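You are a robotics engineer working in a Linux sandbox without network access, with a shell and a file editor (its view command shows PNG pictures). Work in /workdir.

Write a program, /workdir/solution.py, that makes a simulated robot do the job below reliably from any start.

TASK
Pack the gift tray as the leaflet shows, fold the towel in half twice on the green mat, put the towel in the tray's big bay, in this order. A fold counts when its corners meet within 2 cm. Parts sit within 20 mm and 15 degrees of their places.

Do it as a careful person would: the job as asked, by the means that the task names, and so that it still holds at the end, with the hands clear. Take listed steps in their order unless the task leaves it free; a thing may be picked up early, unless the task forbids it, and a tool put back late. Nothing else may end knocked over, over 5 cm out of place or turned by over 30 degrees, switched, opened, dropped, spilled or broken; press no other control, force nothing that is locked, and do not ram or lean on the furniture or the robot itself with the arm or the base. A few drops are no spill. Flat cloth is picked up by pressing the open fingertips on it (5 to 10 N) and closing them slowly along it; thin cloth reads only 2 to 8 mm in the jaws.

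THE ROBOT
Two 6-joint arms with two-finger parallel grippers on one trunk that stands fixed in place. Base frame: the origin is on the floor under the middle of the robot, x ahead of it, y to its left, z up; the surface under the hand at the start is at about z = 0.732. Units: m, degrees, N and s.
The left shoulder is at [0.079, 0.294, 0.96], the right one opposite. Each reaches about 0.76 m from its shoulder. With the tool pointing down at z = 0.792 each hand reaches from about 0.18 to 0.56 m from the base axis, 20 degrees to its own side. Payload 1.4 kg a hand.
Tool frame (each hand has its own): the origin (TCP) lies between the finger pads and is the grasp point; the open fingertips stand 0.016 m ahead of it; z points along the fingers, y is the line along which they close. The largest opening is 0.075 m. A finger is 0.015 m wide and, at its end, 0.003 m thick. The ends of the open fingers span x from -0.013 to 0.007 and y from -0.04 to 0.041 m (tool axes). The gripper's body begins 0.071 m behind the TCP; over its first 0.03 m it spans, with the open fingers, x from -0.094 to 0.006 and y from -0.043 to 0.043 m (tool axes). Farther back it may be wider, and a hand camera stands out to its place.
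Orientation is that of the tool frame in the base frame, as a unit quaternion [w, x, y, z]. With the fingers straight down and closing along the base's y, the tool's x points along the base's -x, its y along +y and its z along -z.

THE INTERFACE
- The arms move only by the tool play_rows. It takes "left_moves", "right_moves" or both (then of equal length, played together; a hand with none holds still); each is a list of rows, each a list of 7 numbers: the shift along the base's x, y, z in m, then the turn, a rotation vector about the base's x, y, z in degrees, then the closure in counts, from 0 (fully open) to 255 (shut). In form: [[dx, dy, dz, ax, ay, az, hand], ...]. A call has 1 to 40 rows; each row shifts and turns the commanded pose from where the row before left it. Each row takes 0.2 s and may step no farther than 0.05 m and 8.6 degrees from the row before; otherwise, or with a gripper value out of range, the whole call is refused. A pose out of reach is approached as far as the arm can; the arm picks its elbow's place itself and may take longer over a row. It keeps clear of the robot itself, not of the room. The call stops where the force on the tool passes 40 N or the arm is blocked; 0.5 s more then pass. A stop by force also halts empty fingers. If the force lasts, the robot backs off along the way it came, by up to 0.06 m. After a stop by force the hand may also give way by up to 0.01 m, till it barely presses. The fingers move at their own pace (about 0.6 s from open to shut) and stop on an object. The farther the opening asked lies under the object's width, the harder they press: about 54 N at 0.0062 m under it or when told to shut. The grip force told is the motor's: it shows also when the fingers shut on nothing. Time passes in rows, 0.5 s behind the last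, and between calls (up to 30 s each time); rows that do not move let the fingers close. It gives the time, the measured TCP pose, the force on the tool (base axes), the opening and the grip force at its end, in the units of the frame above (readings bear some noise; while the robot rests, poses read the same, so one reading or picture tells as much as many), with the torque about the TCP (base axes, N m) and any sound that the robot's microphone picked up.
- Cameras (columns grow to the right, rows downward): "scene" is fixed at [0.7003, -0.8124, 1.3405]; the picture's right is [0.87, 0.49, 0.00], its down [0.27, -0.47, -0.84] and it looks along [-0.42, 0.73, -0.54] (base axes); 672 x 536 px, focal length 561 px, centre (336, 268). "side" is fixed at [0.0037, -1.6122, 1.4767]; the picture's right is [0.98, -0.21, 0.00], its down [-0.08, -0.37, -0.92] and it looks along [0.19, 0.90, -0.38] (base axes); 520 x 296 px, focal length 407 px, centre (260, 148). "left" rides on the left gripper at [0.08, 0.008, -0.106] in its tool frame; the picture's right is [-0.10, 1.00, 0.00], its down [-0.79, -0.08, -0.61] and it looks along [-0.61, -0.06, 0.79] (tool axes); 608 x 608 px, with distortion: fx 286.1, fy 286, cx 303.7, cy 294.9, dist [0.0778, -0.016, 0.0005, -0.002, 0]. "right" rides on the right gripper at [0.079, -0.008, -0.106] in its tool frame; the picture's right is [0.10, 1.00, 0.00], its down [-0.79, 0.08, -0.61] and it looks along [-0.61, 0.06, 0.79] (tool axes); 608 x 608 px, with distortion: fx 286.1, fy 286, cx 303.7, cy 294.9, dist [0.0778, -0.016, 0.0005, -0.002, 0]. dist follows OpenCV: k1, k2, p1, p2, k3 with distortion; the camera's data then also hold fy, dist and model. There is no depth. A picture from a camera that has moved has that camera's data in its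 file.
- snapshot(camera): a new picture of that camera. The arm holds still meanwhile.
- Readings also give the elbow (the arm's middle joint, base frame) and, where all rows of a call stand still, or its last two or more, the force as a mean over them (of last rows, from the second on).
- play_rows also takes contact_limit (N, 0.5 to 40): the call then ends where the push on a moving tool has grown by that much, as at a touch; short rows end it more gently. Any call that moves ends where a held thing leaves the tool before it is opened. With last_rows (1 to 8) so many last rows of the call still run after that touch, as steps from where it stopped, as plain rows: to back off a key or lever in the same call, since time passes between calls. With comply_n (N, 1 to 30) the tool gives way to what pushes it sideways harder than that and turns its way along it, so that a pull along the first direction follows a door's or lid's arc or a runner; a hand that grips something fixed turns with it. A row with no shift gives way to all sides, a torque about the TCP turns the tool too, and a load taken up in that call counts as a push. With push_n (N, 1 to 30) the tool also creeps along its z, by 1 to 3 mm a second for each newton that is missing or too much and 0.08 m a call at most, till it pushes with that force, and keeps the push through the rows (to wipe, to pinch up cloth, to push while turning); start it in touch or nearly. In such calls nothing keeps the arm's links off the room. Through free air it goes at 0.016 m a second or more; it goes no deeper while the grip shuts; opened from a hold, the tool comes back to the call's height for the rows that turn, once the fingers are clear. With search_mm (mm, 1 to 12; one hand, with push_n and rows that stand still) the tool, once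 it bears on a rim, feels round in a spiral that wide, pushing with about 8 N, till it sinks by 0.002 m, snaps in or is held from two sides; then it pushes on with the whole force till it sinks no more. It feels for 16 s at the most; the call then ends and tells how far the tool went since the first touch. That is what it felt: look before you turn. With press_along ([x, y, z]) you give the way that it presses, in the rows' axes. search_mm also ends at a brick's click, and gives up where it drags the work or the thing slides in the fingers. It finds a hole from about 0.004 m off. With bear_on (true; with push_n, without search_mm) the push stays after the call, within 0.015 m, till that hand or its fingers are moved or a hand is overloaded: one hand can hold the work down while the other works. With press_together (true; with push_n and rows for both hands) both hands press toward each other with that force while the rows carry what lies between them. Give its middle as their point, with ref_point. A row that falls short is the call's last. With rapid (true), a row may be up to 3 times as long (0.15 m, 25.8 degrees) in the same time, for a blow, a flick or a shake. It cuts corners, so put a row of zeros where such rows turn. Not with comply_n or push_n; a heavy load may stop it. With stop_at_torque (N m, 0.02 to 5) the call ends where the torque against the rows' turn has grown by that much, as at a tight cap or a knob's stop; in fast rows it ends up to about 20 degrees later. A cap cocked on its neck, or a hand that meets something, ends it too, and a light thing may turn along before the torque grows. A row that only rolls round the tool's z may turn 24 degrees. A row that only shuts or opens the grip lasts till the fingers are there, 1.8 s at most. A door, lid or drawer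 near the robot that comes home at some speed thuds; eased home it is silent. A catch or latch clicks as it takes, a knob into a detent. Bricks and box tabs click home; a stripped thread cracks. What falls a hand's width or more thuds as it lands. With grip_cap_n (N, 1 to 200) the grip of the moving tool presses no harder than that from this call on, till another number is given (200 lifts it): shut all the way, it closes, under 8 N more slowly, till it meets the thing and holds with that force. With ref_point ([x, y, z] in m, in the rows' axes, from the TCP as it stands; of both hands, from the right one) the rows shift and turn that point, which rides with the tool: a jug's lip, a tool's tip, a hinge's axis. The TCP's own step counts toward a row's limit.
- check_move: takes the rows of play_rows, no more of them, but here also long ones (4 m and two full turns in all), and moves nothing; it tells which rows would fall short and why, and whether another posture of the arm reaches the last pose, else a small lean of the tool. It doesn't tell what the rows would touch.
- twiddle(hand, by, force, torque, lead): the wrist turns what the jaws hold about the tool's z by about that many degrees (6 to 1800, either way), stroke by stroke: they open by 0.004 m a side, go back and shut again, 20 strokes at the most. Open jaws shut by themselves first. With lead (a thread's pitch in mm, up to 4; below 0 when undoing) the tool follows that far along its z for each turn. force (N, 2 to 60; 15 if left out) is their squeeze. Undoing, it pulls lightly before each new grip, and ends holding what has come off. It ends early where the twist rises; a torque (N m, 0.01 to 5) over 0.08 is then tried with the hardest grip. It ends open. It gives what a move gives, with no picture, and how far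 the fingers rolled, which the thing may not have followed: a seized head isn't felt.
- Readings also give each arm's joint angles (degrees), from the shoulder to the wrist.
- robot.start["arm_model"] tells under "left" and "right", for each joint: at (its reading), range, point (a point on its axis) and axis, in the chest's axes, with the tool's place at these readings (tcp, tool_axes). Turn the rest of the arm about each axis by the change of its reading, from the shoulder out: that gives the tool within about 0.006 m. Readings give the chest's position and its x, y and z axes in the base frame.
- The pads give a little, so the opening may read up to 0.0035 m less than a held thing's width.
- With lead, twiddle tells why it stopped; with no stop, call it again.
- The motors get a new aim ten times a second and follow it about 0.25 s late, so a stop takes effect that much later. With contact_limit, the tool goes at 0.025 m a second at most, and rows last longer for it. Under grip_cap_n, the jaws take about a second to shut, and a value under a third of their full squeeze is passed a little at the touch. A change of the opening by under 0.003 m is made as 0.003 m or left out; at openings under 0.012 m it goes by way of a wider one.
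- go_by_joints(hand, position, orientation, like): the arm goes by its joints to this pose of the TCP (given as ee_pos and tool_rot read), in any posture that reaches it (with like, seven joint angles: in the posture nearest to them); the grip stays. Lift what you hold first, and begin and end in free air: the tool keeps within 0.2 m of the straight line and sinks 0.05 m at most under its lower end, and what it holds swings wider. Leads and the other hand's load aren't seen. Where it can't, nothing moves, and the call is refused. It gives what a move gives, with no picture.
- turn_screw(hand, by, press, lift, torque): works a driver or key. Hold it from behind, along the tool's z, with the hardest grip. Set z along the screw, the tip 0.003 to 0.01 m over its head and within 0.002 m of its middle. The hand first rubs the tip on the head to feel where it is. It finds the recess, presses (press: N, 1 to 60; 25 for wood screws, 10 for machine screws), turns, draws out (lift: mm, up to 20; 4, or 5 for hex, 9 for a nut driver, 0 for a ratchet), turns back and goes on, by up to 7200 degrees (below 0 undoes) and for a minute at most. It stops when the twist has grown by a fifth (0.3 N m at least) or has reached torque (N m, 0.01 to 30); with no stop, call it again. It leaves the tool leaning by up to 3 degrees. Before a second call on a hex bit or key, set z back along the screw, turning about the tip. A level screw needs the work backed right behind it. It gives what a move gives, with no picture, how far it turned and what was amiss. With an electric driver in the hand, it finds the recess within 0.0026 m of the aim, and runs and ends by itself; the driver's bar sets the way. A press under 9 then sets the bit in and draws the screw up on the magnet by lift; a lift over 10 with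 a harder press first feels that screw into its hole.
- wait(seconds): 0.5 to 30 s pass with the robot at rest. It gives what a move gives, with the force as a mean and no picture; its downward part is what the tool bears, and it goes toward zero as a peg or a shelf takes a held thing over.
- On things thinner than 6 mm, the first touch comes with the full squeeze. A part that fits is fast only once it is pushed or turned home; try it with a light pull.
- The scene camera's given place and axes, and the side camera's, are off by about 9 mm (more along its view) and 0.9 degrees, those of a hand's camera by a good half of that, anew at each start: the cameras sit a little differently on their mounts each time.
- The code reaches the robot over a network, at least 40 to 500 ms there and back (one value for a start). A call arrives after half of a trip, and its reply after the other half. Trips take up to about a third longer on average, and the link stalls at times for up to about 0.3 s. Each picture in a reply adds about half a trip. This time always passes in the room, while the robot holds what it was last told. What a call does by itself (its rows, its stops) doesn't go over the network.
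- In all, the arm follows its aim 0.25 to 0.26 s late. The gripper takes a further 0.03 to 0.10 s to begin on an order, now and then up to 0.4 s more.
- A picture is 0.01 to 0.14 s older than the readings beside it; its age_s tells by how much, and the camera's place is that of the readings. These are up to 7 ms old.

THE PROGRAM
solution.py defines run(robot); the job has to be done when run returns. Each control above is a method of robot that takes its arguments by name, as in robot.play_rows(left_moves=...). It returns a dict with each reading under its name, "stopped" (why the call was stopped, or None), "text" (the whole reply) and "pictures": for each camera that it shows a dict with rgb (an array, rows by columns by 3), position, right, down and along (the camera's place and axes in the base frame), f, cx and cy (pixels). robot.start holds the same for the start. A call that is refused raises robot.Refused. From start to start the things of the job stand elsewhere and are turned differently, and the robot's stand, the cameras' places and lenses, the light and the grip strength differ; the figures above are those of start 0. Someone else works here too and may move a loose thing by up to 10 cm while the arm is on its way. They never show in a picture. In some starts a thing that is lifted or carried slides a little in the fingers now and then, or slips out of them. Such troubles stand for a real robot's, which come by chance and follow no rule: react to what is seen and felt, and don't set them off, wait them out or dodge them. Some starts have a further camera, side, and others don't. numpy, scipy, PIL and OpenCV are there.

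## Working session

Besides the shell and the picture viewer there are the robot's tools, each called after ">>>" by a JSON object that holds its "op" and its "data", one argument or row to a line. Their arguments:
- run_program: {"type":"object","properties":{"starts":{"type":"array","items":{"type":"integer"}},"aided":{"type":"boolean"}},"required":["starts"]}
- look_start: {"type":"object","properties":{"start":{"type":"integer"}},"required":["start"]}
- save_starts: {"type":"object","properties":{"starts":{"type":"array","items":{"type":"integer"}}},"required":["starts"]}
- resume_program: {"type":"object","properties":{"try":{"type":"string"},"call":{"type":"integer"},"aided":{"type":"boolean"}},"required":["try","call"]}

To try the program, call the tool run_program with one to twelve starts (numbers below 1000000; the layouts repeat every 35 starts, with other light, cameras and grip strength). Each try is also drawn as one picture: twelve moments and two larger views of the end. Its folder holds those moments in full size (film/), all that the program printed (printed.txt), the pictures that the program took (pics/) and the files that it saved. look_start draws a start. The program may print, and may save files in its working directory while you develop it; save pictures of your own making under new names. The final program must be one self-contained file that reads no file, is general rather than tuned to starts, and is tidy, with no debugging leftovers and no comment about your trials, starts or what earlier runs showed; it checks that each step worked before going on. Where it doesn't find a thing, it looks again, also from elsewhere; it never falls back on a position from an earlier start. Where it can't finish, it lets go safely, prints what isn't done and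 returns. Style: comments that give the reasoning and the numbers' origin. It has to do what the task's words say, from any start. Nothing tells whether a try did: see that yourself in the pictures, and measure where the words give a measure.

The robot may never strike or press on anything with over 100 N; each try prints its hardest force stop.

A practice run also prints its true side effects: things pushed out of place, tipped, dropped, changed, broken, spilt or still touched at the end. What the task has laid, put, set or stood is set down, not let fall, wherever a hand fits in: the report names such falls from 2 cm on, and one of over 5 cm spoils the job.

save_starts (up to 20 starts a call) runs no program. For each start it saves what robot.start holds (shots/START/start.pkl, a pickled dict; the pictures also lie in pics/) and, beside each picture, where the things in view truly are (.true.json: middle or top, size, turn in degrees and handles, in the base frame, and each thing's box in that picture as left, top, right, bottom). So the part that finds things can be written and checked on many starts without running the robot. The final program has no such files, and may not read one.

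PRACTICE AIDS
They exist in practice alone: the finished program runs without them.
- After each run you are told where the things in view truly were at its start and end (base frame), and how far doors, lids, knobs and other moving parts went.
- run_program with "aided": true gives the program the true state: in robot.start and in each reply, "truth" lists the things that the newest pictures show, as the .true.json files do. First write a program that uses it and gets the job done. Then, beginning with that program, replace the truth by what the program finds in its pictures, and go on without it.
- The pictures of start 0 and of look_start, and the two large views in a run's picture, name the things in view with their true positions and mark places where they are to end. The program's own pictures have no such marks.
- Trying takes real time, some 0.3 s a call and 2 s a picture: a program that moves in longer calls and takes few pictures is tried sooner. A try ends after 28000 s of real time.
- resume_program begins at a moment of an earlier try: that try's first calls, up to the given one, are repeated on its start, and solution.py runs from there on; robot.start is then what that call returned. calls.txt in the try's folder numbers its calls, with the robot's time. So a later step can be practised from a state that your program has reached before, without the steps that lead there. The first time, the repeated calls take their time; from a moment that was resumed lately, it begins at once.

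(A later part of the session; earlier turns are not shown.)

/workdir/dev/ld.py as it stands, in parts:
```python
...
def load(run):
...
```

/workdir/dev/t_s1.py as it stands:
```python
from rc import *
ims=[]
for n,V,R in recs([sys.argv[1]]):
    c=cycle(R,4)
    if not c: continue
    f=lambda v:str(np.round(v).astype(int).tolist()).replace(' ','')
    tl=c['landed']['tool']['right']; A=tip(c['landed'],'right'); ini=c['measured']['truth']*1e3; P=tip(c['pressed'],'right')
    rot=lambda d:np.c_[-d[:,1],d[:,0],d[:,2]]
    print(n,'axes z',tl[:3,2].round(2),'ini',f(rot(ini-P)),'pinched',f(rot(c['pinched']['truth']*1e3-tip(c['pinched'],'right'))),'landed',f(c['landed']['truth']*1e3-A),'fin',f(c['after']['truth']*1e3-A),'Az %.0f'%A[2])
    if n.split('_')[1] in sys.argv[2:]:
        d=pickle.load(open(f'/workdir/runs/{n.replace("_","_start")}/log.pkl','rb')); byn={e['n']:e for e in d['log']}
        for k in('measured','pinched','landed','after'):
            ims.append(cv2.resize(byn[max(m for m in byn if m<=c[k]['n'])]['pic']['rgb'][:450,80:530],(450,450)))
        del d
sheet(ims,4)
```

```bash
cd /workdir/dev; cat rc.py | head -60; python3 t_s1.py 036 70 73 75; ls ../runs | grep 036
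```

```text
from ld import *
import glob,sys
def recs(runs):
    for f in sorted(sum((glob.glob(f'/workdir/runs/{r}*/rec.pkl') for r in runs),[])):
        d=pickle.load(open(f,'rb')); yield f.split('/')[-2].replace('start',''),d['V'],d['rec']
def tilt(t): return np.degrees(np.arcsin(-t[2,0]))
def cycle(R,L):
    """the records of the last pinch with L layers"""
    ks=[k for k,r in enumerate(R) if r['layers']==L and r['kind']=='pinched' and r['ok']]
    if not ks: return None
    k=ks[-1]; o={'pinched':R[k],'tries':sum(r['layers']==L and r['kind']=='pinched' for r in R)}
    for r in R[:k]:
        if r['kind'] in('measured','pressed','shut') and r['layers']==L: o[r['kind']]=r
    for r in R[k+1:]:
        if r['kind'] in('landed','opened','left') and r['layers']==L: o.setdefault(r['kind'],r)
        if r['kind'] in('measured','stowed'): o['after']=r; break
    return o if 'after' in o else None
def fmt(r): return ' '.join(v if isinstance(v,str) else '%s %.1f'%(k,v) if k=='w' else '%s %.0f'%(k,v) for k,v in r.items())
def stats(rows,key):
    K=[k for k,v in rows[0].items() if not isinstance(v,str)]; A=np.array([[r[k] for k in K] for r in rows],float)
    with np.errstate(all='ignore'): print('  N',len(A),*['%s %.1f±%.1f(%.1f)'%(k,A[:,i].mean(),A[:,i].std(),np.corrcoef(A[:,i],A[:,K.index(key)])[0,1]) for i,k in enumerate(K) if A[:,i].std()>0])
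def tip(r,h): return fingertips(r['tool'][h])*1e3
def f1(runs):
    rows=[]
    for n,V,R in recs(runs):
        c=cycle(R,1)
        if not c: continue
        ini,pin,lan,fin=(c[k]['truth']*1e3 for k in('measured','pinched','landed','after'))
        for b,t,h in zip((0,3),(1,2),('right','left')):
            P,S,A,B=(tip(c[k],h) for k in('pressed','shut','landed','left')); e=np.interp(P[1],ini[[1,2],1],ini[[1,2],0]); o=c['pressed']['w'][h]*1e3
            rows.append(dict(run=n,h=h[0],o=o,tries=c['tries'],stop=bool(c['shut']['stopped']),tilt=tilt(c['pressed']['tool'][h]),bite=e-P[0]+o/2,pz=P[2],Fz=c['pressed']['F'][h][2],cx=S[0]-P[0],w=c['landed']['w'][h]*1e3,G=c['landed']['G'][h],
               inj=(262-1e3*(c['pinched']['ok'][h][1][0]-c['landed']['seen'][(-1,1 if h=='left' else -1)][0])) if isinstance(c['pinched']['ok'][h],tuple) else 0,seen=c['landed']['seen'][(-1,1 if h=='left' else -1)][0]*1e3-pin[b,0],slide=pin[b,0]-ini[b,0],slide2=lan[b,0]-pin[b,0],slide3=fin[b,0]-lan[b,0],land=A[0]-lan[b,0],z=A[2],flap=A[0]-fin[t,0],res=fin[t,0]-fin[b,0],resy=fin[t,1]-fin[b,1],cz=fin[t,2]))
    return rows
def f2(runs):
    rows=[]; h='left'
    for n,V,R in recs(runs):
        c=cycle(R,2)
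        if not c: continue
        ini,pin,lan,fin=(c[k]['truth']*1e3 for k in('measured','pinched','landed','after')); P,S,A=(tip(c[k],h) for k in('pressed','shut','landed')); o=c['pressed']['w'][h]*1e3; tl=c['landed']['tool'][h]
        rows.append(dict(run=n,V=str(V),tries=c['tries'],tilt=tilt(c['pressed']['tool'][h]),ltilt=tilt(tl),lbank=np.degrees(np.arcsin(tl[2,1]*np.sign(tl[1,1]))),bite=ini[3,1]-P[1]+o/2,cy=S[1]-P[1],w=c['landed']['w'][h]*1e3,
           slide=pin[0,1]-ini[0,1],slide2=lan[0,1]-pin[0,1],slide3=fin[0,1]-lan[0,1],land=A[1]-lan[0,1],z=A[2],flap3=A[1]-fin[3,1],flap2=A[1]-fin[2,1],f1y=ini[2,1]-ini[3,1],y1=fin[1,1]-fin[0,1],y2=fin[2,1]-fin[0,1],y3=fin[3,1]-fin[0,1],
           dx2=(fin[2,0]-A[0])-(ini[2,0]-P[0]),dx3=(fin[3,0]-A[0])-(ini[3,0]-P[0]),x1=fin[1,0]-fin[0,0],x2=fin[2,0]-fin[0,0],x3=fin[3,0]-fin[0,0],z3=fin[3,2],S=spread(fin)))
    return rows
def spread(L): return max(np.linalg.norm((a-b)[:2]) for a in L for b in L)
def f3(runs):
    rows=[]; h='right'
    for n,V,R in recs(runs):
        c=cycle(R,4)
        if not c: continue
        ini,fin=(c[k]['truth']*1e3 for k in('measured','after')); P,S,A=(tip(c[k],h) for k in('pressed','shut','landed')); o=c['pressed']['w'][h]*1e3
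        a=(ini-ini[0])[:,:2]@[[0,1],[-1,0]]; d=(fin-fin[0])[:,:2]; e=d-a
        rows.append(dict(run=n,o=o,tries=c['tries'],stop=bool(c['shut']['stopped']),bite=P[1]-ini[0,1]+o/2,cy=S[1]-P[1],w=c['landed']['w'][h]*1e3,flap=fin[0,0]-A[0],du1=e[1,0],du2=e[2,0],du3=e[3,0],dv1=e[1,1],dv2=e[2,1],dv3=e[3,1],u1=d[1,0],u2=d[2,0],u3=d[3,0],v1=d[1,1],v2=d[2,1],v3=d[3,1],z3=fin[3,2],S0=spread(ini),S=spread(fin)))
    return rows
if __name__=='__main__':
    runs=sys.argv[2:]
    if '1' in sys.argv[1]:
        rows=f1(runs)
        for h in 'rl':
            for r in sorted((r for r in rows if r['h']==h),key=lambda r:(round(r['o']/2),r['flap'])): print(fmt(r))
            stats([r for r in rows if r['h']==h],'flap')
036_104 axes z [-0.17  0.09 -0.98] ini [[24,-36,-3],[37,-39,-1],[42,-42,7],[28,-47,15]] pinched [[9,-35,8],[17,-37,6],[23,-37,9],[9,-45,42]] landed [[9,-36,-4],[16,-39,7],[22,-37,6],[10,-48,38]] fin [[53,-38,-26],[60,-43,-22],[67,-42,-17],[46,-56,-9]] Az 32
036_70 axes z [-0.17  0.08 -0.98] ini [[9,-43,-2],[15,-48,3],[29,-45,5],[19,-35,15]] pinched [[18,-32,6],[27,-32,5],[31,-28,4],[22,-32,50]] landed [[13,-34,-4],[18,-34,-1],[26,-36,0],[5,-45,50]] fin [[47,-30,-25],[55,-45,-25],[59,-55,-22],[49,-55,-12]] Az 31
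036_73 axes z [-0.17  0.09 -0.98] ini [[15,-40,-4],[19,-47,1],[36,-48,5],[23,-45,16]] pinched [[27,-27,10],[23,-33,27],[37,-30,21],[6,-36,59]] landed [[16,-33,11],[16,-35,26],[32,-30,23],[-5,-47,53]] fin [[53,-35,-25],[56,-43,-21],[64,-52,-18],[50,-56,-10]] Az 31
036_77 axes z [-0.17  0.08 -0.98] ini [[15,-48,-4],[21,-52,2],[27,-49,8],[16,-50,15]] pinched [[33,-27,0],[37,-22,5],[28,-38,15],[2,-46,47]] landed [[31,-21,-2],[36,-24,7],[24,-39,21],[-10,-47,46]] fin [[54,-44,-26],[59,-49,-20],[69,-39,-17],[49,-54,-8]] Az 32
036_81 axes z [-0.17  0.09 -0.98] ini [[16,-42,-3],[23,-48,3],[42,-39,-4],[24,-30,21]] pinched [[17,-38,5],[24,-40,9],[25,-34,1],[11,-17,56]] landed [[16,-38,-3],[22,-41,4],[24,-33,-5],[10,-22,55]] fin [[50,-45,-26],[60,-46,-22],[80,-33,-26],[61,-29,-7]] Az 32
036_86 axes z [-0.17  0.09 -0.98] ini [[31,-39,-1],[34,-44,3],[44,-37,4],[22,-47,22]] pinched [[21,-38,5],[24,-40,11],[26,-32,6],[14,-39,52]] landed [[20,-44,2],[20,-46,14],[21,-38,9],[8,-40,57]] fin [[61,-43,-24],[69,-47,-20],[81,-37,-18],[61,-47,-7]] Az 30
036_89 axes z [-0.09  0.08 -0.99] ini [[13,-43,-5],[14,-52,1],[24,-52,6],[15,-46,13]] pinched [[24,-32,5],[28,-38,13],[27,-44,19],[14,-38,51]] landed [[24,-29,4],[26,-38,20],[24,-41,33],[-4,-37,59]] fin [[47,-41,-25],[56,-49,-20],[60,-51,-15],[52,-50,-8]] Az 31
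036_91 axes z [-0.17 -0.   -0.98] ini [[34,-47,-2],[41,-48,3],[42,-47,8],[31,-46,15]] pinched [[17,-48,21],[33,-43,15],[35,-39,23],[18,-39,58]] landed [[7,-47,24],[25,-43,18],[27,-38,29],[10,-37,61]] fin [[56,-45,-25],[64,-50,-20],[70,-46,-16],[58,-51,-9]] Az 31
036_93 axes z [-0.17  0.09 -0.98] ini [[15,-53,-4],[19,-53,2],[38,-46,1],[26,-51,13]] pinched [[21,-36,17],[26,-35,21],[28,-29,9],[19,-45,52]] landed [[21,-40,12],[29,-37,14],[29,-29,7],[17,-41,59]] fin [[47,-54,-25],[57,-50,-22],[76,-39,-25],[65,-51,-14]] Az 31
036_96 axes z [-0.17  0.08 -0.98] ini [[25,-46,-3],[31,-50,4],[25,-47,10],[24,-49,16]] pinched [[33,-20,2],[41,-22,8],[32,-27,22],[17,-44,47]] landed [[28,-24,-5],[35,-24,-1],[26,-29,27],[4,-36,60]] fin [[53,-48,-25],[65,-48,-19],[58,-42,-14],[51,-50,-9]] Az 31
036_start104
036_start70
036_start73
036_start77
036_start81
036_start86
036_start89
036_start91
036_start93
036_start96
```

View /workdir/pics/m.png

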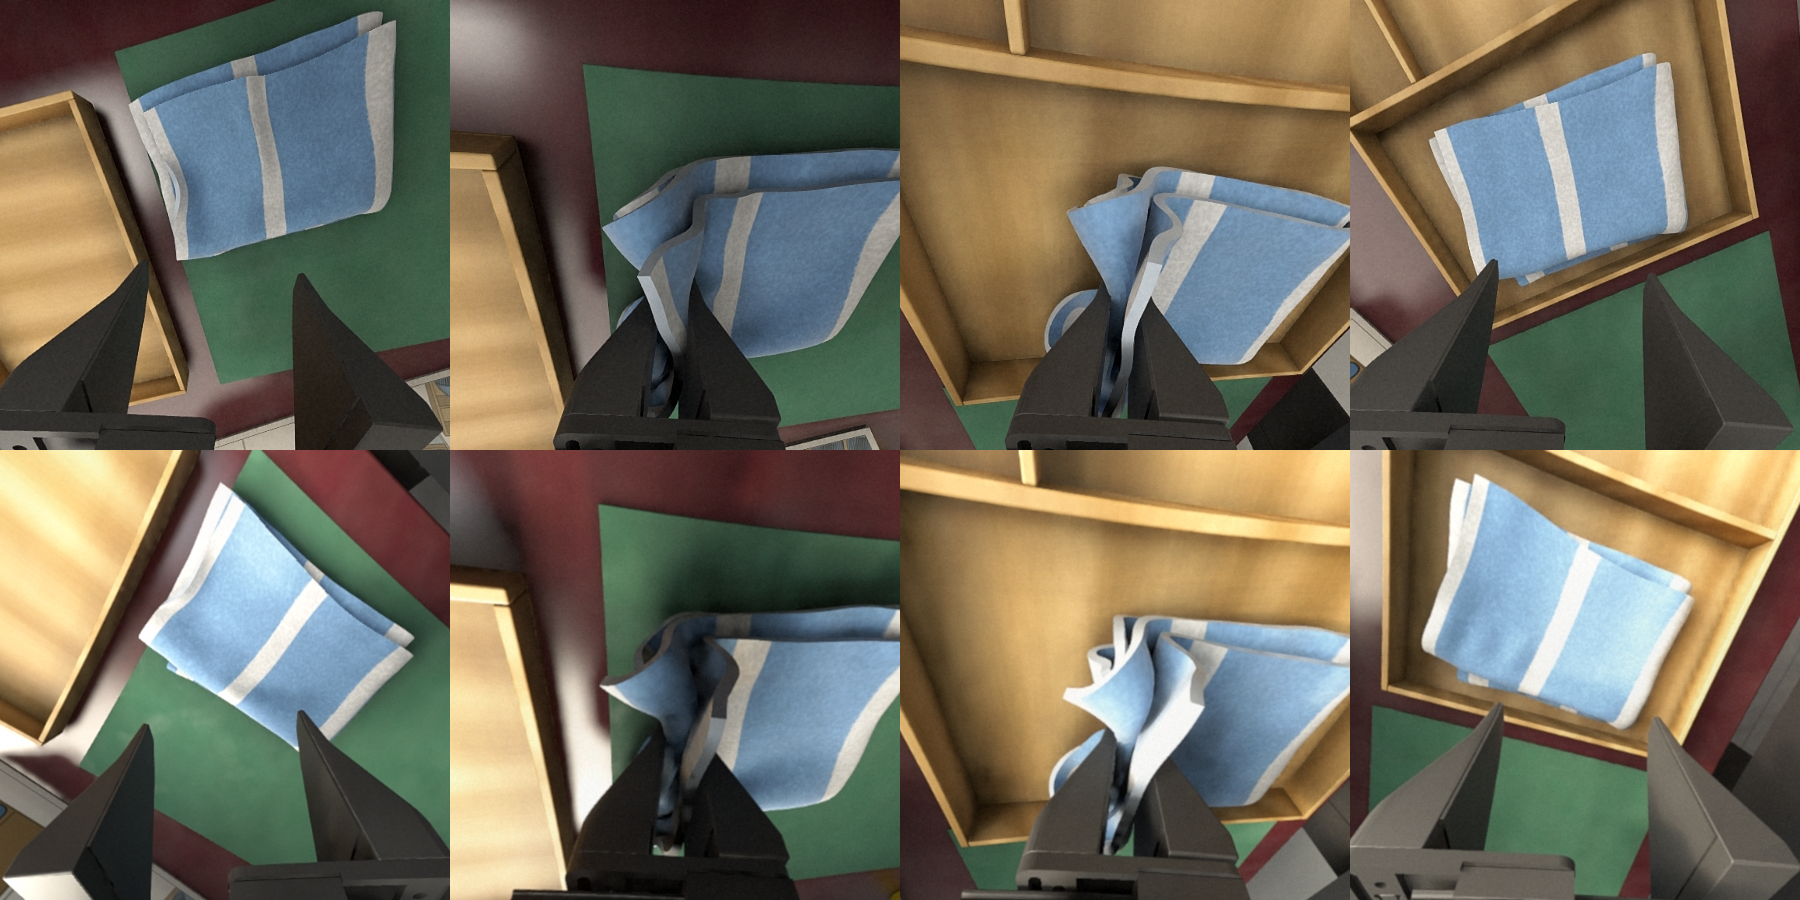

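```bash
cd /workdir/dev; python3 rc.py 23 036; ls ../runs/036_start70 ../runs/036_start70/film
```

```text
036_104 {'d': 2.5} tries 1 tilt -4 ltilt -4 lbank -16 bite 38 cy -15 w 7.6 slide 3 slide2 0 slide3 2 land 21 z 15 flap3 23 flap2 35 f1y -8 y1 -4 y2 -16 y3 -4 dx2 -6 dx3 -4 x1 -6 x2 -6 x3 -9 z3 23 S 17
036_70 {'d': 2.5} tries 1 tilt -4 ltilt -16 lbank -34 bite 38 cy -16 w 6.2 slide 4 slide2 -3 slide3 9 land 18 z 20 flap3 19 flap2 29 f1y -13 y1 -6 y2 -20 y3 -10 dx2 -1 dx3 -2 x1 -5 x2 -2 x3 8 z3 20 S 20
036_73 {'d': 2.5} tries 1 tilt -9 ltilt 0 lbank 14 bite 37 cy -17 w 7.5 slide 5 slide2 0 slide3 2 land 22 z 12 flap3 28 flap2 41 f1y -9 y1 -4 y2 -21 y3 -8 dx2 1 dx3 -1 x1 -7 x2 -8 x3 -5 z3 23 S 22
036_77 {'d': 2.5} tries 1 tilt 8 ltilt 8 lbank -20 bite 36 cy -16 w 6.6 slide 3 slide2 0 slide3 4 land 20 z 17 flap3 17 flap2 28 f1y -12 y1 -6 y2 -12 y3 -1 dx2 1 dx3 1 x1 -4 x2 -1 x3 -2 z3 22 S 12
036_81 {'d': 2.5} tries 1 tilt -16 ltilt 4 lbank -5 bite 37 cy -16 w 6.8 slide 3 slide2 -1 slide3 3 land 20 z 16 flap3 25 flap2 43 f1y -10 y1 -7 y2 -26 y3 -8 dx2 8 dx3 3 x1 -6 x2 3 x3 12 z3 27 S 26
036_86 {'d': 2.5} tries 1 tilt 8 ltilt 8 lbank -21 bite 39 cy -14 w 7.5 slide 3 slide2 0 slide3 3 land 22 z 17 flap3 22 flap2 35 f1y -10 y1 -2 y2 -16 y3 -3 dx2 0 dx3 -2 x1 -5 x2 1 x3 2 z3 22 S 16
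036_89 {'d': 2.5} tries 1 tilt 8 ltilt 8 lbank -15 bite 37 cy -13 w 6.5 slide 2 slide2 0 slide3 -0 land 18 z 16 flap3 20 flap2 29 f1y -8 y1 -1 y2 -11 y3 -2 dx2 -7 dx3 -1 x1 -9 x2 -9 x3 -3 z3 21 S 14
036_91 {'d': 0.9} tries 1 tilt 8 ltilt 8 lbank -30 bite 36 cy -17 w 6.7 slide 4 slide2 -10 slide3 3 land 29 z 17 flap3 23 flap2 32 f1y -10 y1 -5 y2 -6 y3 3 dx2 2 dx3 5 x1 1 x2 4 x3 8 z3 21 S 11
036_93 {'d': 2.5} tries 1 tilt 8 ltilt 12 lbank -5 bite 35 cy -15 w 6.7 slide 3 slide2 0 slide3 3 land 19 z 16 flap3 27 flap2 39 f1y -10 y1 -4 y2 -23 y3 -11 dx2 7 dx3 2 x1 0 x2 7 x3 2 z3 20 S 24
036_96 {'d': 0.9} tries 1 tilt 8 ltilt 12 lbank -4 bite 37 cy -15 w 6.6 slide 3 slide2 -7 slide3 1 land 29 z 14 flap3 27 flap2 28 f1y -12 y1 -6 y2 0 y3 1 dx2 5 dx3 4 x1 -4 x2 -1 x3 -3 z3 22 S 7
  N 10 tilt 1.4±8.5(-0.2) ltilt 4.1±8.3(0.3) lbank -13.6±13.5(0.8) bite 37.0±1.1(-0.2) cy -15.3±1.3(-0.2) w 6.9±0.5(0.3) slide 3.3±0.8(0.3) slide2 -2.1±3.4(-0.1) slide3 3.0±2.3(-0.4) land 21.8±3.8(0.4) z 15.9±1.9(-0.7) flap3 23.1±3.6(1.0) flap2 33.9±5.3(0.6) f1y -10.2±1.6(0.3) y1 -4.5±1.8(-0.1) y2 -15.1±7.6(-0.1) y3 -4.3±4.5(-0.2) dx2 0.9±4.8(0.5) dx3 0.4±2.8(0.3) x1 -4.5±2.9(0.2) x2 -1.2±5.0(0.2) x3 1.0±6.3(-0.1) z3 22.1±1.9(0.3) S 17.0±5.9(0.3)
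036_104 o 72 tries 2 stop 0 bite 60 cy 11 w 12.2 flap 53 du1 -6 du2 -4 du3 -11 dv1 -2 dv2 2 dv3 -7 u1 7 u2 14 u3 -7 v1 -5 v2 -4 v3 -18 z3 23 S0 19 S 25
036_70 o 44 tries 1 stop 0 bite 31 cy 13 w 9.9 flap 47 du1 2 du2 -8 du3 -8 dv1 -10 dv2 -23 dv3 -33 u1 8 u2 12 u3 2 v1 -15 v2 -25 v3 -25 z3 19 S0 20 S 28
036_73 o 47 tries 1 stop 0 bite 39 cy 14 w 10.1 flap 53 du1 -1 du2 -10 du3 -11 dv1 -1 dv2 -9 dv3 -16 u1 3 u2 11 u3 -3 v1 -8 v2 -17 v3 -21 z3 21 S0 22 S 21
036_77 o 46 tries 1 stop 0 bite 38 cy 10 w 9.2 flap 54 du1 -1 du2 3 du3 -6 dv1 -1 dv2 6 dv3 -8 u1 5 u2 15 u3 -5 v1 -5 v2 5 v3 -10 z3 24 S0 12 S 25
036_81 o 45 tries 1 stop 0 bite 39 cy 13 w 11.9 flap 50 du1 3 du2 4 du3 3 dv1 5 dv2 9 dv3 4 u1 10 u2 30 u3 11 v1 -1 v2 12 v3 16 z3 25 S0 26 S 32
036_86 o 75 tries 2 stop 0 bite 69 cy 11 w 11.6 flap 61 du1 5 du2 7 du3 9 dv1 1 dv2 4 dv3 4 u1 8 u2 20 u3 0 v1 -4 v2 6 v3 -4 z3 23 S0 24 S 22
036_89 o 42 tries 1 stop 0 bite 34 cy 10 w 9.7 flap 47 du1 8 du2 2 du3 3 dv1 1 dv2 -1 dv3 -6 u1 9 u2 13 u3 5 v1 -8 v2 -10 v3 -9 z3 23 S0 14 S 16
036_91 o 75 tries 2 stop 0 bite 71 cy 7 w 9.8 flap 56 du1 1 du2 6 du3 5 dv1 -4 dv2 -1 dv3 -7 u1 8 u2 14 u3 2 v1 -5 v2 -1 v3 -6 z3 22 S0 11 S 14
036_93 o 53 tries 1 stop 0 bite 42 cy 11 w 10.0 flap 47 du1 6 du2 6 du3 7 dv1 4 dv2 8 dv3 1 u1 10 u2 29 u3 18 v1 4 v2 15 v3 3 z3 17 S0 24 S 33
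036_96 o 50 tries 1 stop 0 bite 50 cy 11 w 10.1 flap 53 du1 6 du2 5 du3 -1 dv1 4 dv2 7 dv3 1 u1 12 u2 5 u3 -2 v1 0 v2 6 v3 -2 z3 22 S0 7 S 14
  N 10 o 54.8±12.8(-0.3) tries 1.3±0.5(-0.4) bite 47.2±13.8(-0.2) cy 11.0±1.9(-0.1) w 10.4±1.0(-0.3) flap 51.9±4.3(-0.2) du1 2.3±4.0(1.0) du2 1.1±5.9(0.5) du3 -1.0±7.1(0.7) dv1 -0.3±4.2(0.4) dv2 0.2±9.3(0.2) dv3 -6.7±10.6(0.3) u1 8.0±2.4(0.7) u2 16.3±7.5(0.2) u3 2.1±7.2(0.6) v1 -4.7±4.9(0.3) v2 -1.3±12.2(0.3) v3 -7.6±11.5(0.5) z3 21.9±2.3(-0.2) S0 18.0±6.2(-0.0) S 23.1±6.5(-0.2)
../runs/036_start70:
calls.txt
ck_34.pkl
film
film.png
log.pkl
out.txt
pics
printed.txt
rec.pkl
solution.py

../runs/036_start70/film:
00_0s.png
01_19s.png
02_30s.png
03_49s.png
04_82s.png
05_101s.png
06_127s.png
07_149s.png
08_185s.png
09_220s.png
10_245s.png
11_285s.png
```

```bash
cd /workdir/dev; for f in e3 e4 e5 e6 e7 e8 e9 e11 e13 e14 e16; do echo "=== $f"; head -c 1500 $f.py; echo; done; ls ../runs | sed 's/_.*//' | sort | uniq -c | tr '\n' ' '
```

```text
=== e3
def experiment(tap,arms):
    views,ground=survey(arms); C=arms.calibration
    out(C.state.round(1)); G=gauge(arms,tap.T); out('gauge',G[:3,3],yaw_of(G))
    cv2.imwrite('ground.png',np.clip((ground-.72)*800,0,255).astype(np.uint8)[::-1,::-1])
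    sol=[PLATFORM]
    for n in NAMES:
        t=tap.T[n]; s=np.array(t['size']); sol.append(carry(G@flat_pose(*t['centre'],t['yaw']),box_surface(-s/2,s/2,1)))
    space=Space(ground,sol); rng=np.random.default_rng(1)
    for n in NAMES:
        c=carry(G,tap.T[n]['centre']); b=math.degrees(math.atan2(c[1]-.3,c[0]-.06)); k=0
        for hd,el in ((0,5),(0,55),(70,55),(-70,55),(100,25),(-100,25)):
          for _ in range(60):
            d=rng.uniform(.17,.24) if 'slide' not in n else rng.uniform(.2,.28)
            R=tool_axes(b+hd+rng.uniform(-20,20),el-15+rng.uniform(-12,12)); ray=R@[-math.sin(.26),0,math.cos(.26)]
            tool=pose(c-ray*d-R@[.08,0,-.106],R); q=arms.reach('left',[tool],5)
            if q is None or arms.headroom('left',q,space,.015,OPEN)<.015 or arms.route('left',q[0],space,OPEN) is None: continue
            arms.travel('left',q[0],space); v=arms.picture('left'); tap.log[-1]['part']=n; C.refine([v],(3,2,1,1)); break
    arms.travel('left',PARKED['left'],space)

=== e4
def experiment(tap,arms):
    r=tap.robot
    def probe(h,tool):
        q=solve_arm(h,tool)
        if joint_room(q)<0: return 'ik'
        P=[arm_chain(h,j)[0] for j in (arms.joints[h],solve_arm(h,shifted(tool,.1*UP)),q)]
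        rows=[[*map(float,b[:3,3]-a[:3,3]),*map(float,rotation_vector(b[:3,:3]@a[:3,:3].T)),0] for a,b in zip(P,P[1:])]
        return r.check_move(**{h+'_moves':rows})['text'].replace('\n',' | ')[:300]
    arms.follow({"right": joint_line(arms.joints["right"], PARKED["right"])})
    arms.follow({"left": joint_line(arms.joints["left"], PARKED["left"])})
    for t in (0,15,30,45,-12):
        for x in (.30,.28,.26,.24,.22,.20):
            out(t,x,probe('left',pose((x,.3,.754),tool_axes(0,t))))
    for z in (.80,.82,.84,.86,.88,.9):
        out('top',z,probe('left',pose((.12,.05,z),tool_axes(-20,0))))
    for x in (.20,.19,.18,.17,.16,.15):
        out('side',x,probe('left',pose((x,.05,.76),tool_axes(-90,0))))

=== e5
def experiment(tap,arms):
    views=survey(arms); sc=Scene(arms); sc.ground=map_ground(views,arms.calibration,sc.solids())
    cv2.imwrite('ground.png',np.clip((sc.ground-.72)*800,0,255).astype(np.uint8)[::-1,::-1])
    c=corners(tap,arms,'0'); G=gauge(arms,tap.T); out('gauge',G[:3,3],yaw_of(G))
    checkpoint(tap,(arms,sc.ground))

=== e6
def experiment(tap,arms):
    views=survey(arms); sc=Scene(arms); ground=sc.ground=map_ground(views,arms.calibration,sc.solids()); sp=sc.space()
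    corners(tap,arms); checkpoint(tap,(arms,ground))
    c=fold1(tap,arms,sp); checkpoint(tap,(arms,ground))
    c,outw=fold2(tap,arms,sp,c); checkpoint(tap,(arms,ground))
    m=tap.T['green mat']['top']; V={(345,-65):0,(495,-15):0,(395,135):1,(445,-65):1,(345,135):0,(395,-15):1}[round(m[0]*1e3),round(m[1]*1e3)]
    stow(tap,arms,sp,c,outw,(.042,.058)[V])
    return arms

=== e7
def experiment(tap,arms):
    arms,ground=restore(tap,'014_start0',66); sc=Scene(arms); sc.ground=ground; sp=sc.space()
    c=corners(tap,arms); h='right'; e=(c[0]+c[1])/2; outw=unit((e-(c[2]+c[3])/2)*(1,1,0)); ex=rot_z(90)@outw; op=.04
    t=edge_tool(e+.04*ex,outw,0,-4,op,outside=.010,facing=1,bank=15)
    arms.travel(h,arms.reach(h,[shifted(t,.04*UP)])[0],sp,op)
    arms.move({h:[shifted(t,.008*UP)]},pace=.3);arms.move({h:[t]},pace=.3); arms.picture(h)
    arms.grip([h],op,rows=5,push_n=7); arms.picture(h)
    for o in (.034,.028,.022,.016,.012,0):
        arms.grip([h],o,rows=2); arms.picture(h); out(o,(carry(arms.tool(h),[(0,s*arms.opening[h]/2,.016) for s in(-1,1)])*1e3).round(1).tolist())
    arms.move({h:[shifted(arms.tool(h),.035*UP)]},pace=.3); arms.picture(h); corners(tap,arms)
    return arms

=== e8
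def experiment(tap,arms):
    views=survey(arms); sc=Scene(arms)
    for p in sc.parts: p.pose=true_pose(tap,arms,p)[0]
    sc.surroundings=find_surroundings(views,arms.calibration)
    for p in sc.parts:
        try: pack(sc,p)
        except Trouble as e: out('TROUBLE',e); print(e)
        except Exception: out(traceback.format_exc()); print(traceback.format_exc()[-500:]); break
    for h in HANDS: sc.go(h,PARKED[h])
    tap.snapshot('scene')
    for p in sc.parts:
        F=inverse(arms.calibration.tray)@true_pose(tap,arms,p)[0]; print(p.name,((F[:2,3]-p.place)*1e3).round(),round(yaw_of(F)),end='; ')

=== e9
def experiment(tap,arms):
    arms.follow({"right": joint_line(arms.joints["right"], PARKED["right"])})
    for J,pace in (((10,66,38,39,92,0),1.0),((10,69,29,49,70,-30),1.0),((10,66,38,39,92,0),.5),((10,60,48,35,92,0),1.0)):
        J=np.array(J,float); J[1]-=6
        arms.follow({"left": joint_line(arms.joints["left"], PARKED["left"])})
        arms.follow({'left':joint_line(arms.joints['left'],J)},pace=pace); out('GOAL',arm_chain('left',J)[0][:3,3],J)
        for k in range(4):
            v=arms.picture('left'); p=tap.log[-1]['pic']; out('  cam',p['position'],p['age_s'],'pred',carry(arm_chain('left',arms.joints['left'])[0],nominal_mount('left')[:3,3]))
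            if k: 
                r=tap.robot.wait(seconds=0.5); arms.read(r); out('  wait',r['t'],r['left_ee_pos'],r['left_joint angles'],r['left_contact_force'])

=== e11
def experiment(tap,arms):
    arms.follow({"right": joint_line(arms.joints["right"], PARKED["right"])})
    P={'left':posture('left',.42,.25,.88,0,18,0),'right':posture('right',.45,-.40,.88,-10,18,0)}
    for h in HANDS: arms.follow({h:joint_line(arms.joints[h],P[h])})
    rng=np.random.default_rng(0); cur={h:arms.joints[h].copy() for h in HANDS}; L=[]
    steps=[np.ones(6)*s for s in [.25]*6+[-.25]*12+[.25]*8+[1,-1,-1,1,2,-2,-.5,-.5,.5,.5]]+[rng.normal(0,.5,6) for _ in range(12)]
    for st in steps:
        poses={h:[arm_chain(h,cur[h]+st*k)[0] for k in (0,.5,1,1)] for h in HANDS}
        arms.send(poses,{h:[OPEN]*3 for h in HANDS})
        for h in HANDS: cur[h]=cur[h]+st
        L.append([[cur[h].copy(),arms.joints[h].copy()] for h in HANDS])
    np.save('fr.npy',np.array(L))

=== e13
# resume after fold 2 and try a stow variant
import glob,re,ast
def which_checkpoint(robot):
    pos=np.array(next(iter(robot.start['pictures'].values()))['position'])
    best=(9,)
    for f in glob.glob('/workdir/runs/*/ck_*.pkl'):
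        run,n=f.split('/')[-2],int(re.findall(r'ck_(\d+)',f)[0])
        if run[:3] not in P_['runs']: continue
        idx=pickle.load(open('/workdir/data/ckpos.pkl','rb'))
        if (run,n) in idx: best=min(best,(np.abs(idx[run,n]-pos).max(),run,n))
    out('RESUME',best); return best[1:]
def stow_variant(T,p):
    arms,tray=T.arms,T.arms.calibration.tray
    BITES[4]=Bite(p['inset'],p['opening'],.006,.05)
    y=.09-T.half[0]+p['inset']
    def hang(point,heading,bank0=0):
        for tilt,bank in sorted(itertools.product(range(-20,50,5),range(-60,61,5)),key=lambda a:abs(a[0]-p.get('tilt',5))+abs(a[1]-bank0)):
            tool=tip_pose(point,heading,tilt,bank); j=arms.reach('right',[tool],room=4.)
            if j is not None and arms.headroom('right',j[0],T.space,.004,.012)>0:
                out('hang',tilt,bank); return tool
        raise Trouble('no hang')
    way=[hang(carry(tray,(x,y+dy,z)),yaw_of(tray)+90,b) for x,dy,z,b in p['way']]
    tools={'right':T.pinch_pose('right',RIGHT,NEAR,[0])[0]}
    peeled=hang(T.edge_point(RIGHT,NEAR)+T.direction(p['peel']*LEFT)+.208*UP,yaw_of(T.frame))
    if T.pinch(RIGHT,{'right':NEAR},tools) is None: raise Trouble('pinch failed')
    w=arms.opening['right']
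    arms.move({'right':pose_line(arms.tool('
=== e14
# scoop pinch experiment
import os,random
def ticket(name,options):
    base='/workdir/data/tickets_'+name
    try:
        os.makedirs(base,exist_ok=True)
        for k in range(200):
            try: os.mkdir(base+'/%d'%k); break
            except FileExistsError: pass
    except OSError as e: out('no ticket',e); k=random.Random(os.urandom(8)).randrange(999)
    v=options[k%len(options)]; out('VARIANT',k,v); print('V',k,v); return v
def tips(arms,hand,label):
    t=arms.tool(hand); o=arms.opening[hand]/2
    out('  TIPS',label,[mm(arms,carry(t,(0,s*o,.016))) for s in(-1,1)],'bank %.0f'%np.degrees(np.arcsin(t[2,1])),'w',arms.opening[hand])
def scoop_pinch(T,p):
    arms=T.arms; hand='right'; BITES[4]=bite=Bite(p['inset'],p['opening'],.006,.05)
    tool=T.pinch_pose(hand,RIGHT,NEAR,[0])[0]
    arms.travel('left',PARKED['left'],T.space); arms.travel(hand,arms.reach(hand,[shifted(tool,.05*UP)])[0],T.space)
    arms.grip([hand],bite.opening,rows=1)
    for h in (.008,.008,0): arms.move({hand:[shifted(tool,h*UP)]},pace=.3)
    arms.grip([hand],bite.opening,rows=5,**PRESS); tips(arms,hand,'pressed')
    H=4*LAYER; tip=fingertips(tool); axis=np.cross(tool[:3,1],UP); axis=unit(axis); inward=unit(tool[:3,1]*(1,1,0))
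    def bank(o): return min(math.degrees(math.asin(min(H/max(o,1e-6),1))),p['bank'])
    def at(o):
        b=bank(o); R=rotation(axis*(b-bank(bite.opening)))
        mid=tip+UP*(max(o,.01)/2*math.sin(math.radians(b))-H/2)+inward*p['follow']*(bite.opening-max(o,.01))/2
 
=== e16
# strokes on the top layer after the first fold
import random,os
R=random.Random(os.urandom(8))
def stroke(T,hand,point,shift,mode,opening,force):
    arms=T.arms; sc=T.scene
    for heading,tilt in sorted(itertools.product((-90,90,0,-45,45),range(-12,40,4)),key=lambda a:abs(a[1]-8)+(0 if a[0]==90*MIRROR[hand] else 30)):
        tool=tip_pose(np.r_[point[:2],MAT_Z+.011],heading+yaw_of(T.frame),tilt)
        if T.usable(hand,tool,opening): break
    else: return out('UNUSABLE')
    sc.go(hand,arms.reach(hand,[shifted(tool,.04*UP)])[0],opening)
    for h in (.006,0.): arms.move({hand:[shifted(tool,h*UP)]},pace=.3)
    press=dict(push_n=force,press_along=[0,0,-1])
    if mode=='pos':
        press={}
        for _ in range(2): arms.move({hand:[shifted(tool,-force*.001*UP)]},pace=.3)
    else: arms.grip([hand],opening,rows=5,**press)
    a=fingertips(arms.tool(hand))
    if mode=='pinch':
        steps=np.r_[np.arange(opening-.004,.011,-.004),.006,0,0]; arms.send({hand:[np.eye(4)]*(len(steps)+1)},{hand:steps},**press); press={}
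        for _ in range(2): arms.move({hand:[shifted(arms.tool(hand),(tool[2,3]+.004-arms.tool(hand)[2,3])*UP)]},pace=.3)
    w=arms.opening[hand]
    goal=shifted(arms.tool(hand),shift)
    for _ in range(2):
        left=(goal-arms.tool(hand))[:3,3]*(1,1,0)
        if np.linalg.norm(left)>.003: arms.move({hand:[shifted(arms.tool(hand),left)]},pace=.1,**press)
    b=fingertips(arms.tool(hand)); F=arms.force[hand]
    if mode=='pinch': arms.grip([hand],open
      1 003       1 004       3 005       1 006       3 007       1 008       2 009       1 010       1 011       2 012       4 013       6 014       1 015       6 016       4 017       4 018       1 019       8 020       1 021       6 022       2 023       6 024       6 025       8 026      10 027       1 028       1 029      12 030       9 031      10 032       8 034      10 035      10 036      10 037 
```

```bash
cd /workdir; ls start0/pics; python3 -c "
import json,glob
for f in glob.glob('shots/0/pics/*scene*.true.json')[:1]:
    d=json.load(open(f))
    for t in (d['things'] if isinstance(d,dict) else d): print(t)
    print([k for k in d] if isinstance(d,dict) else '')
"; cat src/a_geom.py | sed -n 1,120p
```

```text
000_left.json
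000_left.png
000_right.json
000_right.png
000_scene.json
000_scene.png
000_side.json
000_side.png
{'name': 'blue left-foot slide', 'centre': [0.274, 0.331, 0.761], 'size': [0.075, 0.189, 0.062], 'yaw': 97.0, 'tilt': 0, 'foot_top_z': [0.73, 0.792], 'box': [392, 200, 462, 224]}
{'name': 'blue right-foot slide', 'centre': [0.293, 0.206, 0.761], 'size': [0.075, 0.189, 0.062], 'yaw': -92.0, 'tilt': 0, 'foot_top_z': [0.73, 0.792], 'box': [371, 210, 451, 252]}
{'name': 'soap bar', 'centre': [0.548, 0.342, 0.743], 'size': [0.06, 0.042, 0.026], 'yaw': 80.0, 'tilt': 0, 'foot_top_z': [0.73, 0.756], 'box': [525, 224, 555, 248]}
{'name': 'nail brush', 'centre': [0.415, 0.308, 0.743], 'size': [0.06, 0.034, 0.026], 'yaw': -90.0, 'tilt': 0, 'foot_top_z': [0.73, 0.756], 'box': [465, 217, 487, 239]}
{'name': 'bubble bath', 'centre': [0.653, 0.123, 0.766], 'size': [0.032, 0.032, 0.073], 'yaw': -3.0, 'tilt': 0, 'foot_top_z': [0.73, 0.803]}
{'name': 'towel', 'centre': [0.345, -0.064, 0.735], 'corners': [[0.22, -0.267, 0.735], [0.482, -0.251, 0.736], [0.464, 0.131, 0.735], [0.202, 0.115, 0.735]], 'top_z': 0.737, 'own_corners': [[0.22, -0.267, 0.735], [0.482, -0.251, 0.736], [0.464, 0.131, 0.735], [0.202, 0.115, 0.735]], 'lies_open': 1.0, 'box': [250, 244, 472, 399]}
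{'name': 'green mat', 'top': [0.345, -0.065, 0.732], 'size': [0.42, 0.32], 'yaw': -90.0}
{'name': "tray's big bay", 'top': [0.345, -0.4, 0.735], 'size': [0.176, 0.256], 'yaw': -90.0}
{'name': 'leaflet', 'centre': [0.66, -0.153, 0.863], 'size': [0.42, 0.193, 0.265], 'yaw': -82.0, 'tilt': 0, 'foot_top_z': [0.73, 0.995], 'box': [443, 189, 642, 536]}
{'name': 'gift tray', 'centre': [0.345, -0.49, 0.748], 'size': [0.37, 0.27, 0.036], 'yaw': -90.0, 'tilt': 0, 'foot_top_z': [0.73, 0.766], 'box': [14, 344, 383, 536]}
['time_s', 'things']
"""Pack the bath-set gift tray, fold the towel twice and lay it in the tray's big bay.

The readings put a hand up to some degrees off, so the program first calibrates both arms and
their cameras on the mat and the tray, and then plans in true coordinates (m, degrees).
"""
import collections
import contextlib
import copy
import functools
import itertools
import math

import cv2
import numpy as np
from scipy import ndimage, spatial

HANDS = ("left", "right")
UP = np.array([0.0, 0.0, 1.0])

# Sizes of the things of the job. Heights are above the floor.
TABLE_Z = 0.730
MAT_Z = 0.732
MAT_HALF = np.array([0.160, 0.210])
TRAY_HALF = np.array([0.135, 0.185])
TRAY_TOP_Z = 0.766
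TRAY_FLOOR_Z = 0.735


class Trouble(Exception):
    """A step of the job could not be done."""


# ---------------------------------------------------------------------------------------------
# Poses and kinematics
# ---------------------------------------------------------------------------------------------

def rotation(vector):
    return cv2.Rodrigues(np.radians(np.asarray(vector, float)))[0]


def rotation_vector(matrix):
    return np.degrees(cv2.Rodrigues(np.ascontiguousarray(matrix))[0].ravel())


def rot_x(angle):
    c, s = math.cos(math.radians(angle)), math.sin(math.radians(angle))
    return np.array([[1, 0, 0], [0, c, -s], [0, s, c]])


def rot_y(angle):
    c, s = math.cos(math.radians(angle)), math.sin(math.radians(angle))
    return np.array([[c, 0, s], [0, 1, 0], [-s, 0, c]])


def rot_z(angle):
    c, s = math.cos(math.radians(angle)), math.sin(math.radians(angle))
    return np.array([[c, -s, 0], [s, c, 0], [0, 0, 1]])


def wrap(angle, period=360.0):
    return (angle + period / 2) % period - period / 2


def unit(vector):
    return vector / np.maximum(np.linalg.norm(vector, axis=-1, keepdims=True), 1e-12)


def pose(position, axes=None):
    result = np.eye(4)
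    result[:3, 3] = position
    if axes is not None:
        result[:3, :3] = axes
    return result


def flat_pose(x, y, z, yaw):
    return pose((x, y, z), rot_z(yaw))


def yaw_of(frame):
    return math.degrees(math.atan2(frame[1, 0], frame[0, 0]))


def inverse(frame):
    return pose(-frame[:3, :3].T @ frame[:3, 3], frame[:3, :3].T)


def carry(frame, points):
    """Points given in a frame, in that frame's parent."""
    return np.asarray(points, float) @ frame[:3, :3].T + frame[:3, 3]


def shifted(frame, shift):
    return pose(frame[:3, 3] + shift, frame[:3, :3])


def blend(a, b, share):
    turn = rotation(share * rotation_vector(b[:3, :3] @ a[:3, :3].T))
    return pose(a[:3, 3] + share * (b[:3, 3] - a[:3, 3]), turn @ a[:3, :3])


def gap(a, b):
    """Distance and angle between two poses."""
    return (np.linalg.norm(b[:3, 3] - a[:3, 3]),
            np.linalg.norm(rotation_vector(b[:3, :3] @ a[:3, :3].T)))


def box_corners(low, high):
    return np.array(list(itertools.product(*zip(low, high))), float)


def box_surface(low, high, spacing):
    """Points on the faces of a box."""
    lines = [np.linspace(a, b, 2 + int((b - a) / spacing)) for a, b in zip(low, high)]
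    points = np.stack(np.meshgrid(*lines, indexing="ij"), -1).reshape(-1, 3)
    return points[(np.isclose(points, low) | np.isclose(points, high)).any(1)]


def tool_axes(heading, tilt, bank=0.0):
    """Fingers down, the camera looking towards `heading`, the fingers tilted that way by `tilt`.
```

View /workdir/start0/pics/000_scene.png

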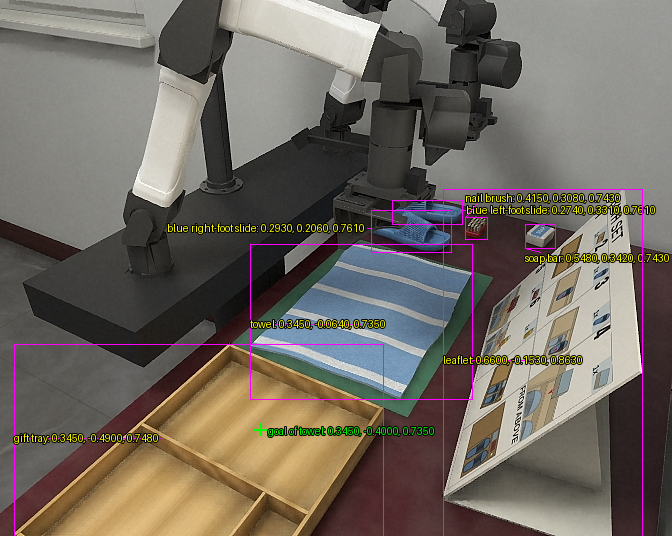

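```bash
cd /workdir/dev; cat t_dry3.py; cat rc4.py; sed -n 120,140p ../src/a_geom.py; grep -n "def tip_pose" -A8 ../src/*.py; grep -n "def look_at" -A40 ../src/h_scene.py
```

```text
from t_dry import *
import random
Scene.look=lambda s,h:None; Towel.find_edge=lambda *a:None; Towel.update_corner=lambda *a:None; Towel.left_behind=lambda *a:False; Towel.check_stowed=lambda s:None
def measure(T):
    T.space=T.scene.space(); T.corners={w:carry(T.frame,np.r_[w*T.half,0]) for w in CORNERS}
Towel.measure=measure
G=sol.__dict__; G.update(R=random.Random(1),rec=lambda *a,**k:0,out=lambda *a:0); exec(open(sys.argv[1]).read(),G)
for s in map(int,sys.argv[2:]):
    sc,_=dry(s,[]); T=Towel(sc); t=time.time(); T.layers=4; T.half=T.half/2; T.frame=T.arms.calibration.mat@flat_pose(-.06,-.105,0,3.5); T.measure()
    try: G['cycle'](T,G['pick'](),False); G['cycle'](T,G['pick'](),True); withdraw(sc); print(s,'ok',sc.arms.robot.calls,'%.0fs'%(time.time()-t))
    except Trouble as e: print(s,e)
from rc import *
f=lambda v:str(np.round(v).astype(int).tolist()).replace(' ','')
def uv(r,final):
    t=r['truth']*1e3
    return t if final else np.c_[-t[:,1],t[:,0],t[:,2]]
def cycles(runs):
    for n,V,R in recs(runs):
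        ks=[k for k,r in enumerate(R) if r['kind']=='cycle']
        for k,k2 in zip(ks,ks[1:]+[len(R)]):
            c={r['kind']:r for r in R[k:k2]}; c['after']=c.get('stowed') or c.get('measured'); yield n,c
if __name__=='__main__':
  rows=[]
  for n,c in cycles(sys.argv[1:]):
    p=c['cycle']['p']; final=c['cycle']['final']; a=uv(c['cycle'],False); ps=' '.join('%s=%s'%(k[:3],v) for k,v in p.items() if k not in('inset','drag','flat','lean'))
    if 'landed' not in c or not c['after'] or not c['pinched']['ok']: print(n,ps,'FAILED',c.get('pinched',{}).get('w'),c.get('shut',{}).get('w')); continue
    b=uv(c['after'],final); l=uv(c['landed'],final); q=uv(c['pinched'],False)
    rel=lambda x:(x[1:]-x[0])[:,:2]
    print(n,'T' if final else 'm',ps,'w%.0f'%(c['landed']['w']['right']*1e3),'before',f(rel(a)),'d pinched',f(rel(q)-rel(a)),'landed',f(rel(l)-rel(a)),'end',f(rel(b)-rel(a)),'S %.0f>%.0f'%(spread(a),spread(b)))
    """Fingers down, the camera looking towards `heading`, the fingers tilted that way by `tilt`.

    Without bank the closing line stays level, so both fingertips are equally high.
    """
    return rot_z(heading) @ rot_y(-tilt) @ rot_x(bank) @ np.diag([-1.0, 1.0, -1.0])


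def tip_pose(point, heading, tilt, bank=0.0):
    """The tool's pose with the middle between its fingertips' lower edges at this point."""
    axes = tool_axes(heading, tilt, bank)
    return pose(point - axes @ (np.clip(tilt, -3, 3) * 0.001, 0, FINGERTIP_Z), axes)


# Link lengths and joint ranges as arm_model gives them (its locked third joint is left out).
SHOULDER_OFFSET, UPPER_ARM, FOREARM, WRIST_LINK = 0.020, 0.2640, 0.2522, 0.0740
FOREARM_BEND = 13.75
TCP_FROM_WRIST = np.array([0.0437, 0.0, 0.1663])
JOINT_RANGE = np.array([[-148, 173], [-88, 118], [2, 175], [-88, 88], [2, 178], [-118, 118]], float)
MIRROR = {"left": -1.0, "right": 1.0}
ARM_BASE = {"left": np.array([0.06, 0.30, 0.96]), "right": np.array([0.06, -0.30, 0.96])}

../src/a_geom.py:127:def tip_pose(point, heading, tilt, bank=0.0):
../src/a_geom.py-128-    """The tool's pose with the middle between its fingertips' lower edges at this point."""
../src/a_geom.py-129-    axes = tool_axes(heading, tilt, bank)
../src/a_geom.py-130-    return pose(point - axes @ (np.clip(tilt, -3, 3) * 0.001, 0, FINGERTIP_Z), axes)
../src/a_geom.py-131-
../src/a_geom.py-132-
../src/a_geom.py-133-# Link lengths and joint ranges as arm_model gives them (its locked third joint is left out).
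../src/a_geom.py-134-SHOULDER_OFFSET, UPPER_ARM, FOREARM, WRIST_LINK = 0.020, 0.2640, 0.2522, 0.0740
../src/a_geom.py-135-FOREARM_BEND = 13.75
98:    def look_at(self, target, distance=0.24, unlike=None, steep=False):
99-        """A picture of a point from well above it; if asked, from straight above or unlike a given view."""
100-        arms, space, options = self.arms, self.space(), []
101-        for hand, heading, tilt, extra in itertools.product(HANDS, range(0, 360, 20), (-15, 0, 15, 30), (0, 0.08)):
102-            axes = tool_axes(heading, tilt)
103-            ray = axes @ SIGHT_LINE
104-            tool = pose(target - (distance + extra) * ray - axes @ nominal_mount(hand)[:3, 3], axes)
105-            joints = arms.calibration.rough_joints(hand, tool)
106-            if joint_room(joints) > 4 and tool[2, 3] > SAFE_Z:
107-                cost = 20 / joint_room(joints) + (joints[5] / 70) ** 2 + ((tilt - 5) / 25) ** 2
108-                cost += np.abs(joints - arms.joints[hand]).max() / 100 + 40 * extra
109-                cost += 10 * steep * np.linalg.norm(ray[:2])
110-                if unlike is not None:
111-                    cost -= 8 * min(np.linalg.norm(ray - unit(target - unlike.camera[:3, 3])), 0.8)
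112-                options.append((cost, hand, joints, target - np.linspace(0.1, distance)[:, None] * ray))
113-        for _, hand, joints, sight in sorted(options, key=lambda option: option[0]):
114-            if (space.headroom(sight, 0.0) > 0 and arms.headroom(hand, joints, space, 0.015, OPEN) > 0.015
115-                    and arms.route(hand, joints, space, OPEN) is not None):
116-                self.go(hand, joints)
117-                return self.look(hand)
118-        return None
119-
120-    # ---- Finding parts in them
121-
122-    def match(self, part, frame, views, solids, spreads=STANDING, axes=np.eye(3)):
123-        """The pose near this one that fits the views best, and how well it does."""
124-        for _ in range(3):
125-            screens = [facing_screen(view, part, frame, solids) for view in views]
126-            before, (frame, score) = frame, polish(part, frame, screens, axes, spreads)
127-            if part.round:      # a turn about its own axis cannot be seen
128-                frame = frame @ flat_pose(0, 0, 0, -yaw_of(inverse(before) @ frame))
129-            if gap(before, frame)[0] < 0.008:
130-                break
131-        areas = np.array([screen.areas(part, frame) for screen in screens]) + 1e-9
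132-        return Match(score, frame, score / areas[:, 0].sum(), (areas[:, 0] / areas[:, 1]).max())
133-
134-    def in_jaws(self, part, held, squeeze, view):
135-        """The pose in the tool frame of a part that was held like this, squeezed to this share."""
136-        squeezed, solids = view.tool @ np.diag([1, squeeze, 1, 1]) @ held, self.backdrop(part)
137-        match, sunk = (self.match(part, shifted(squeezed, -depth * UP), [view], solids, IN_JAWS, view.tool[:3, :3])
138-                       for depth in (0.0, 0.016))
```

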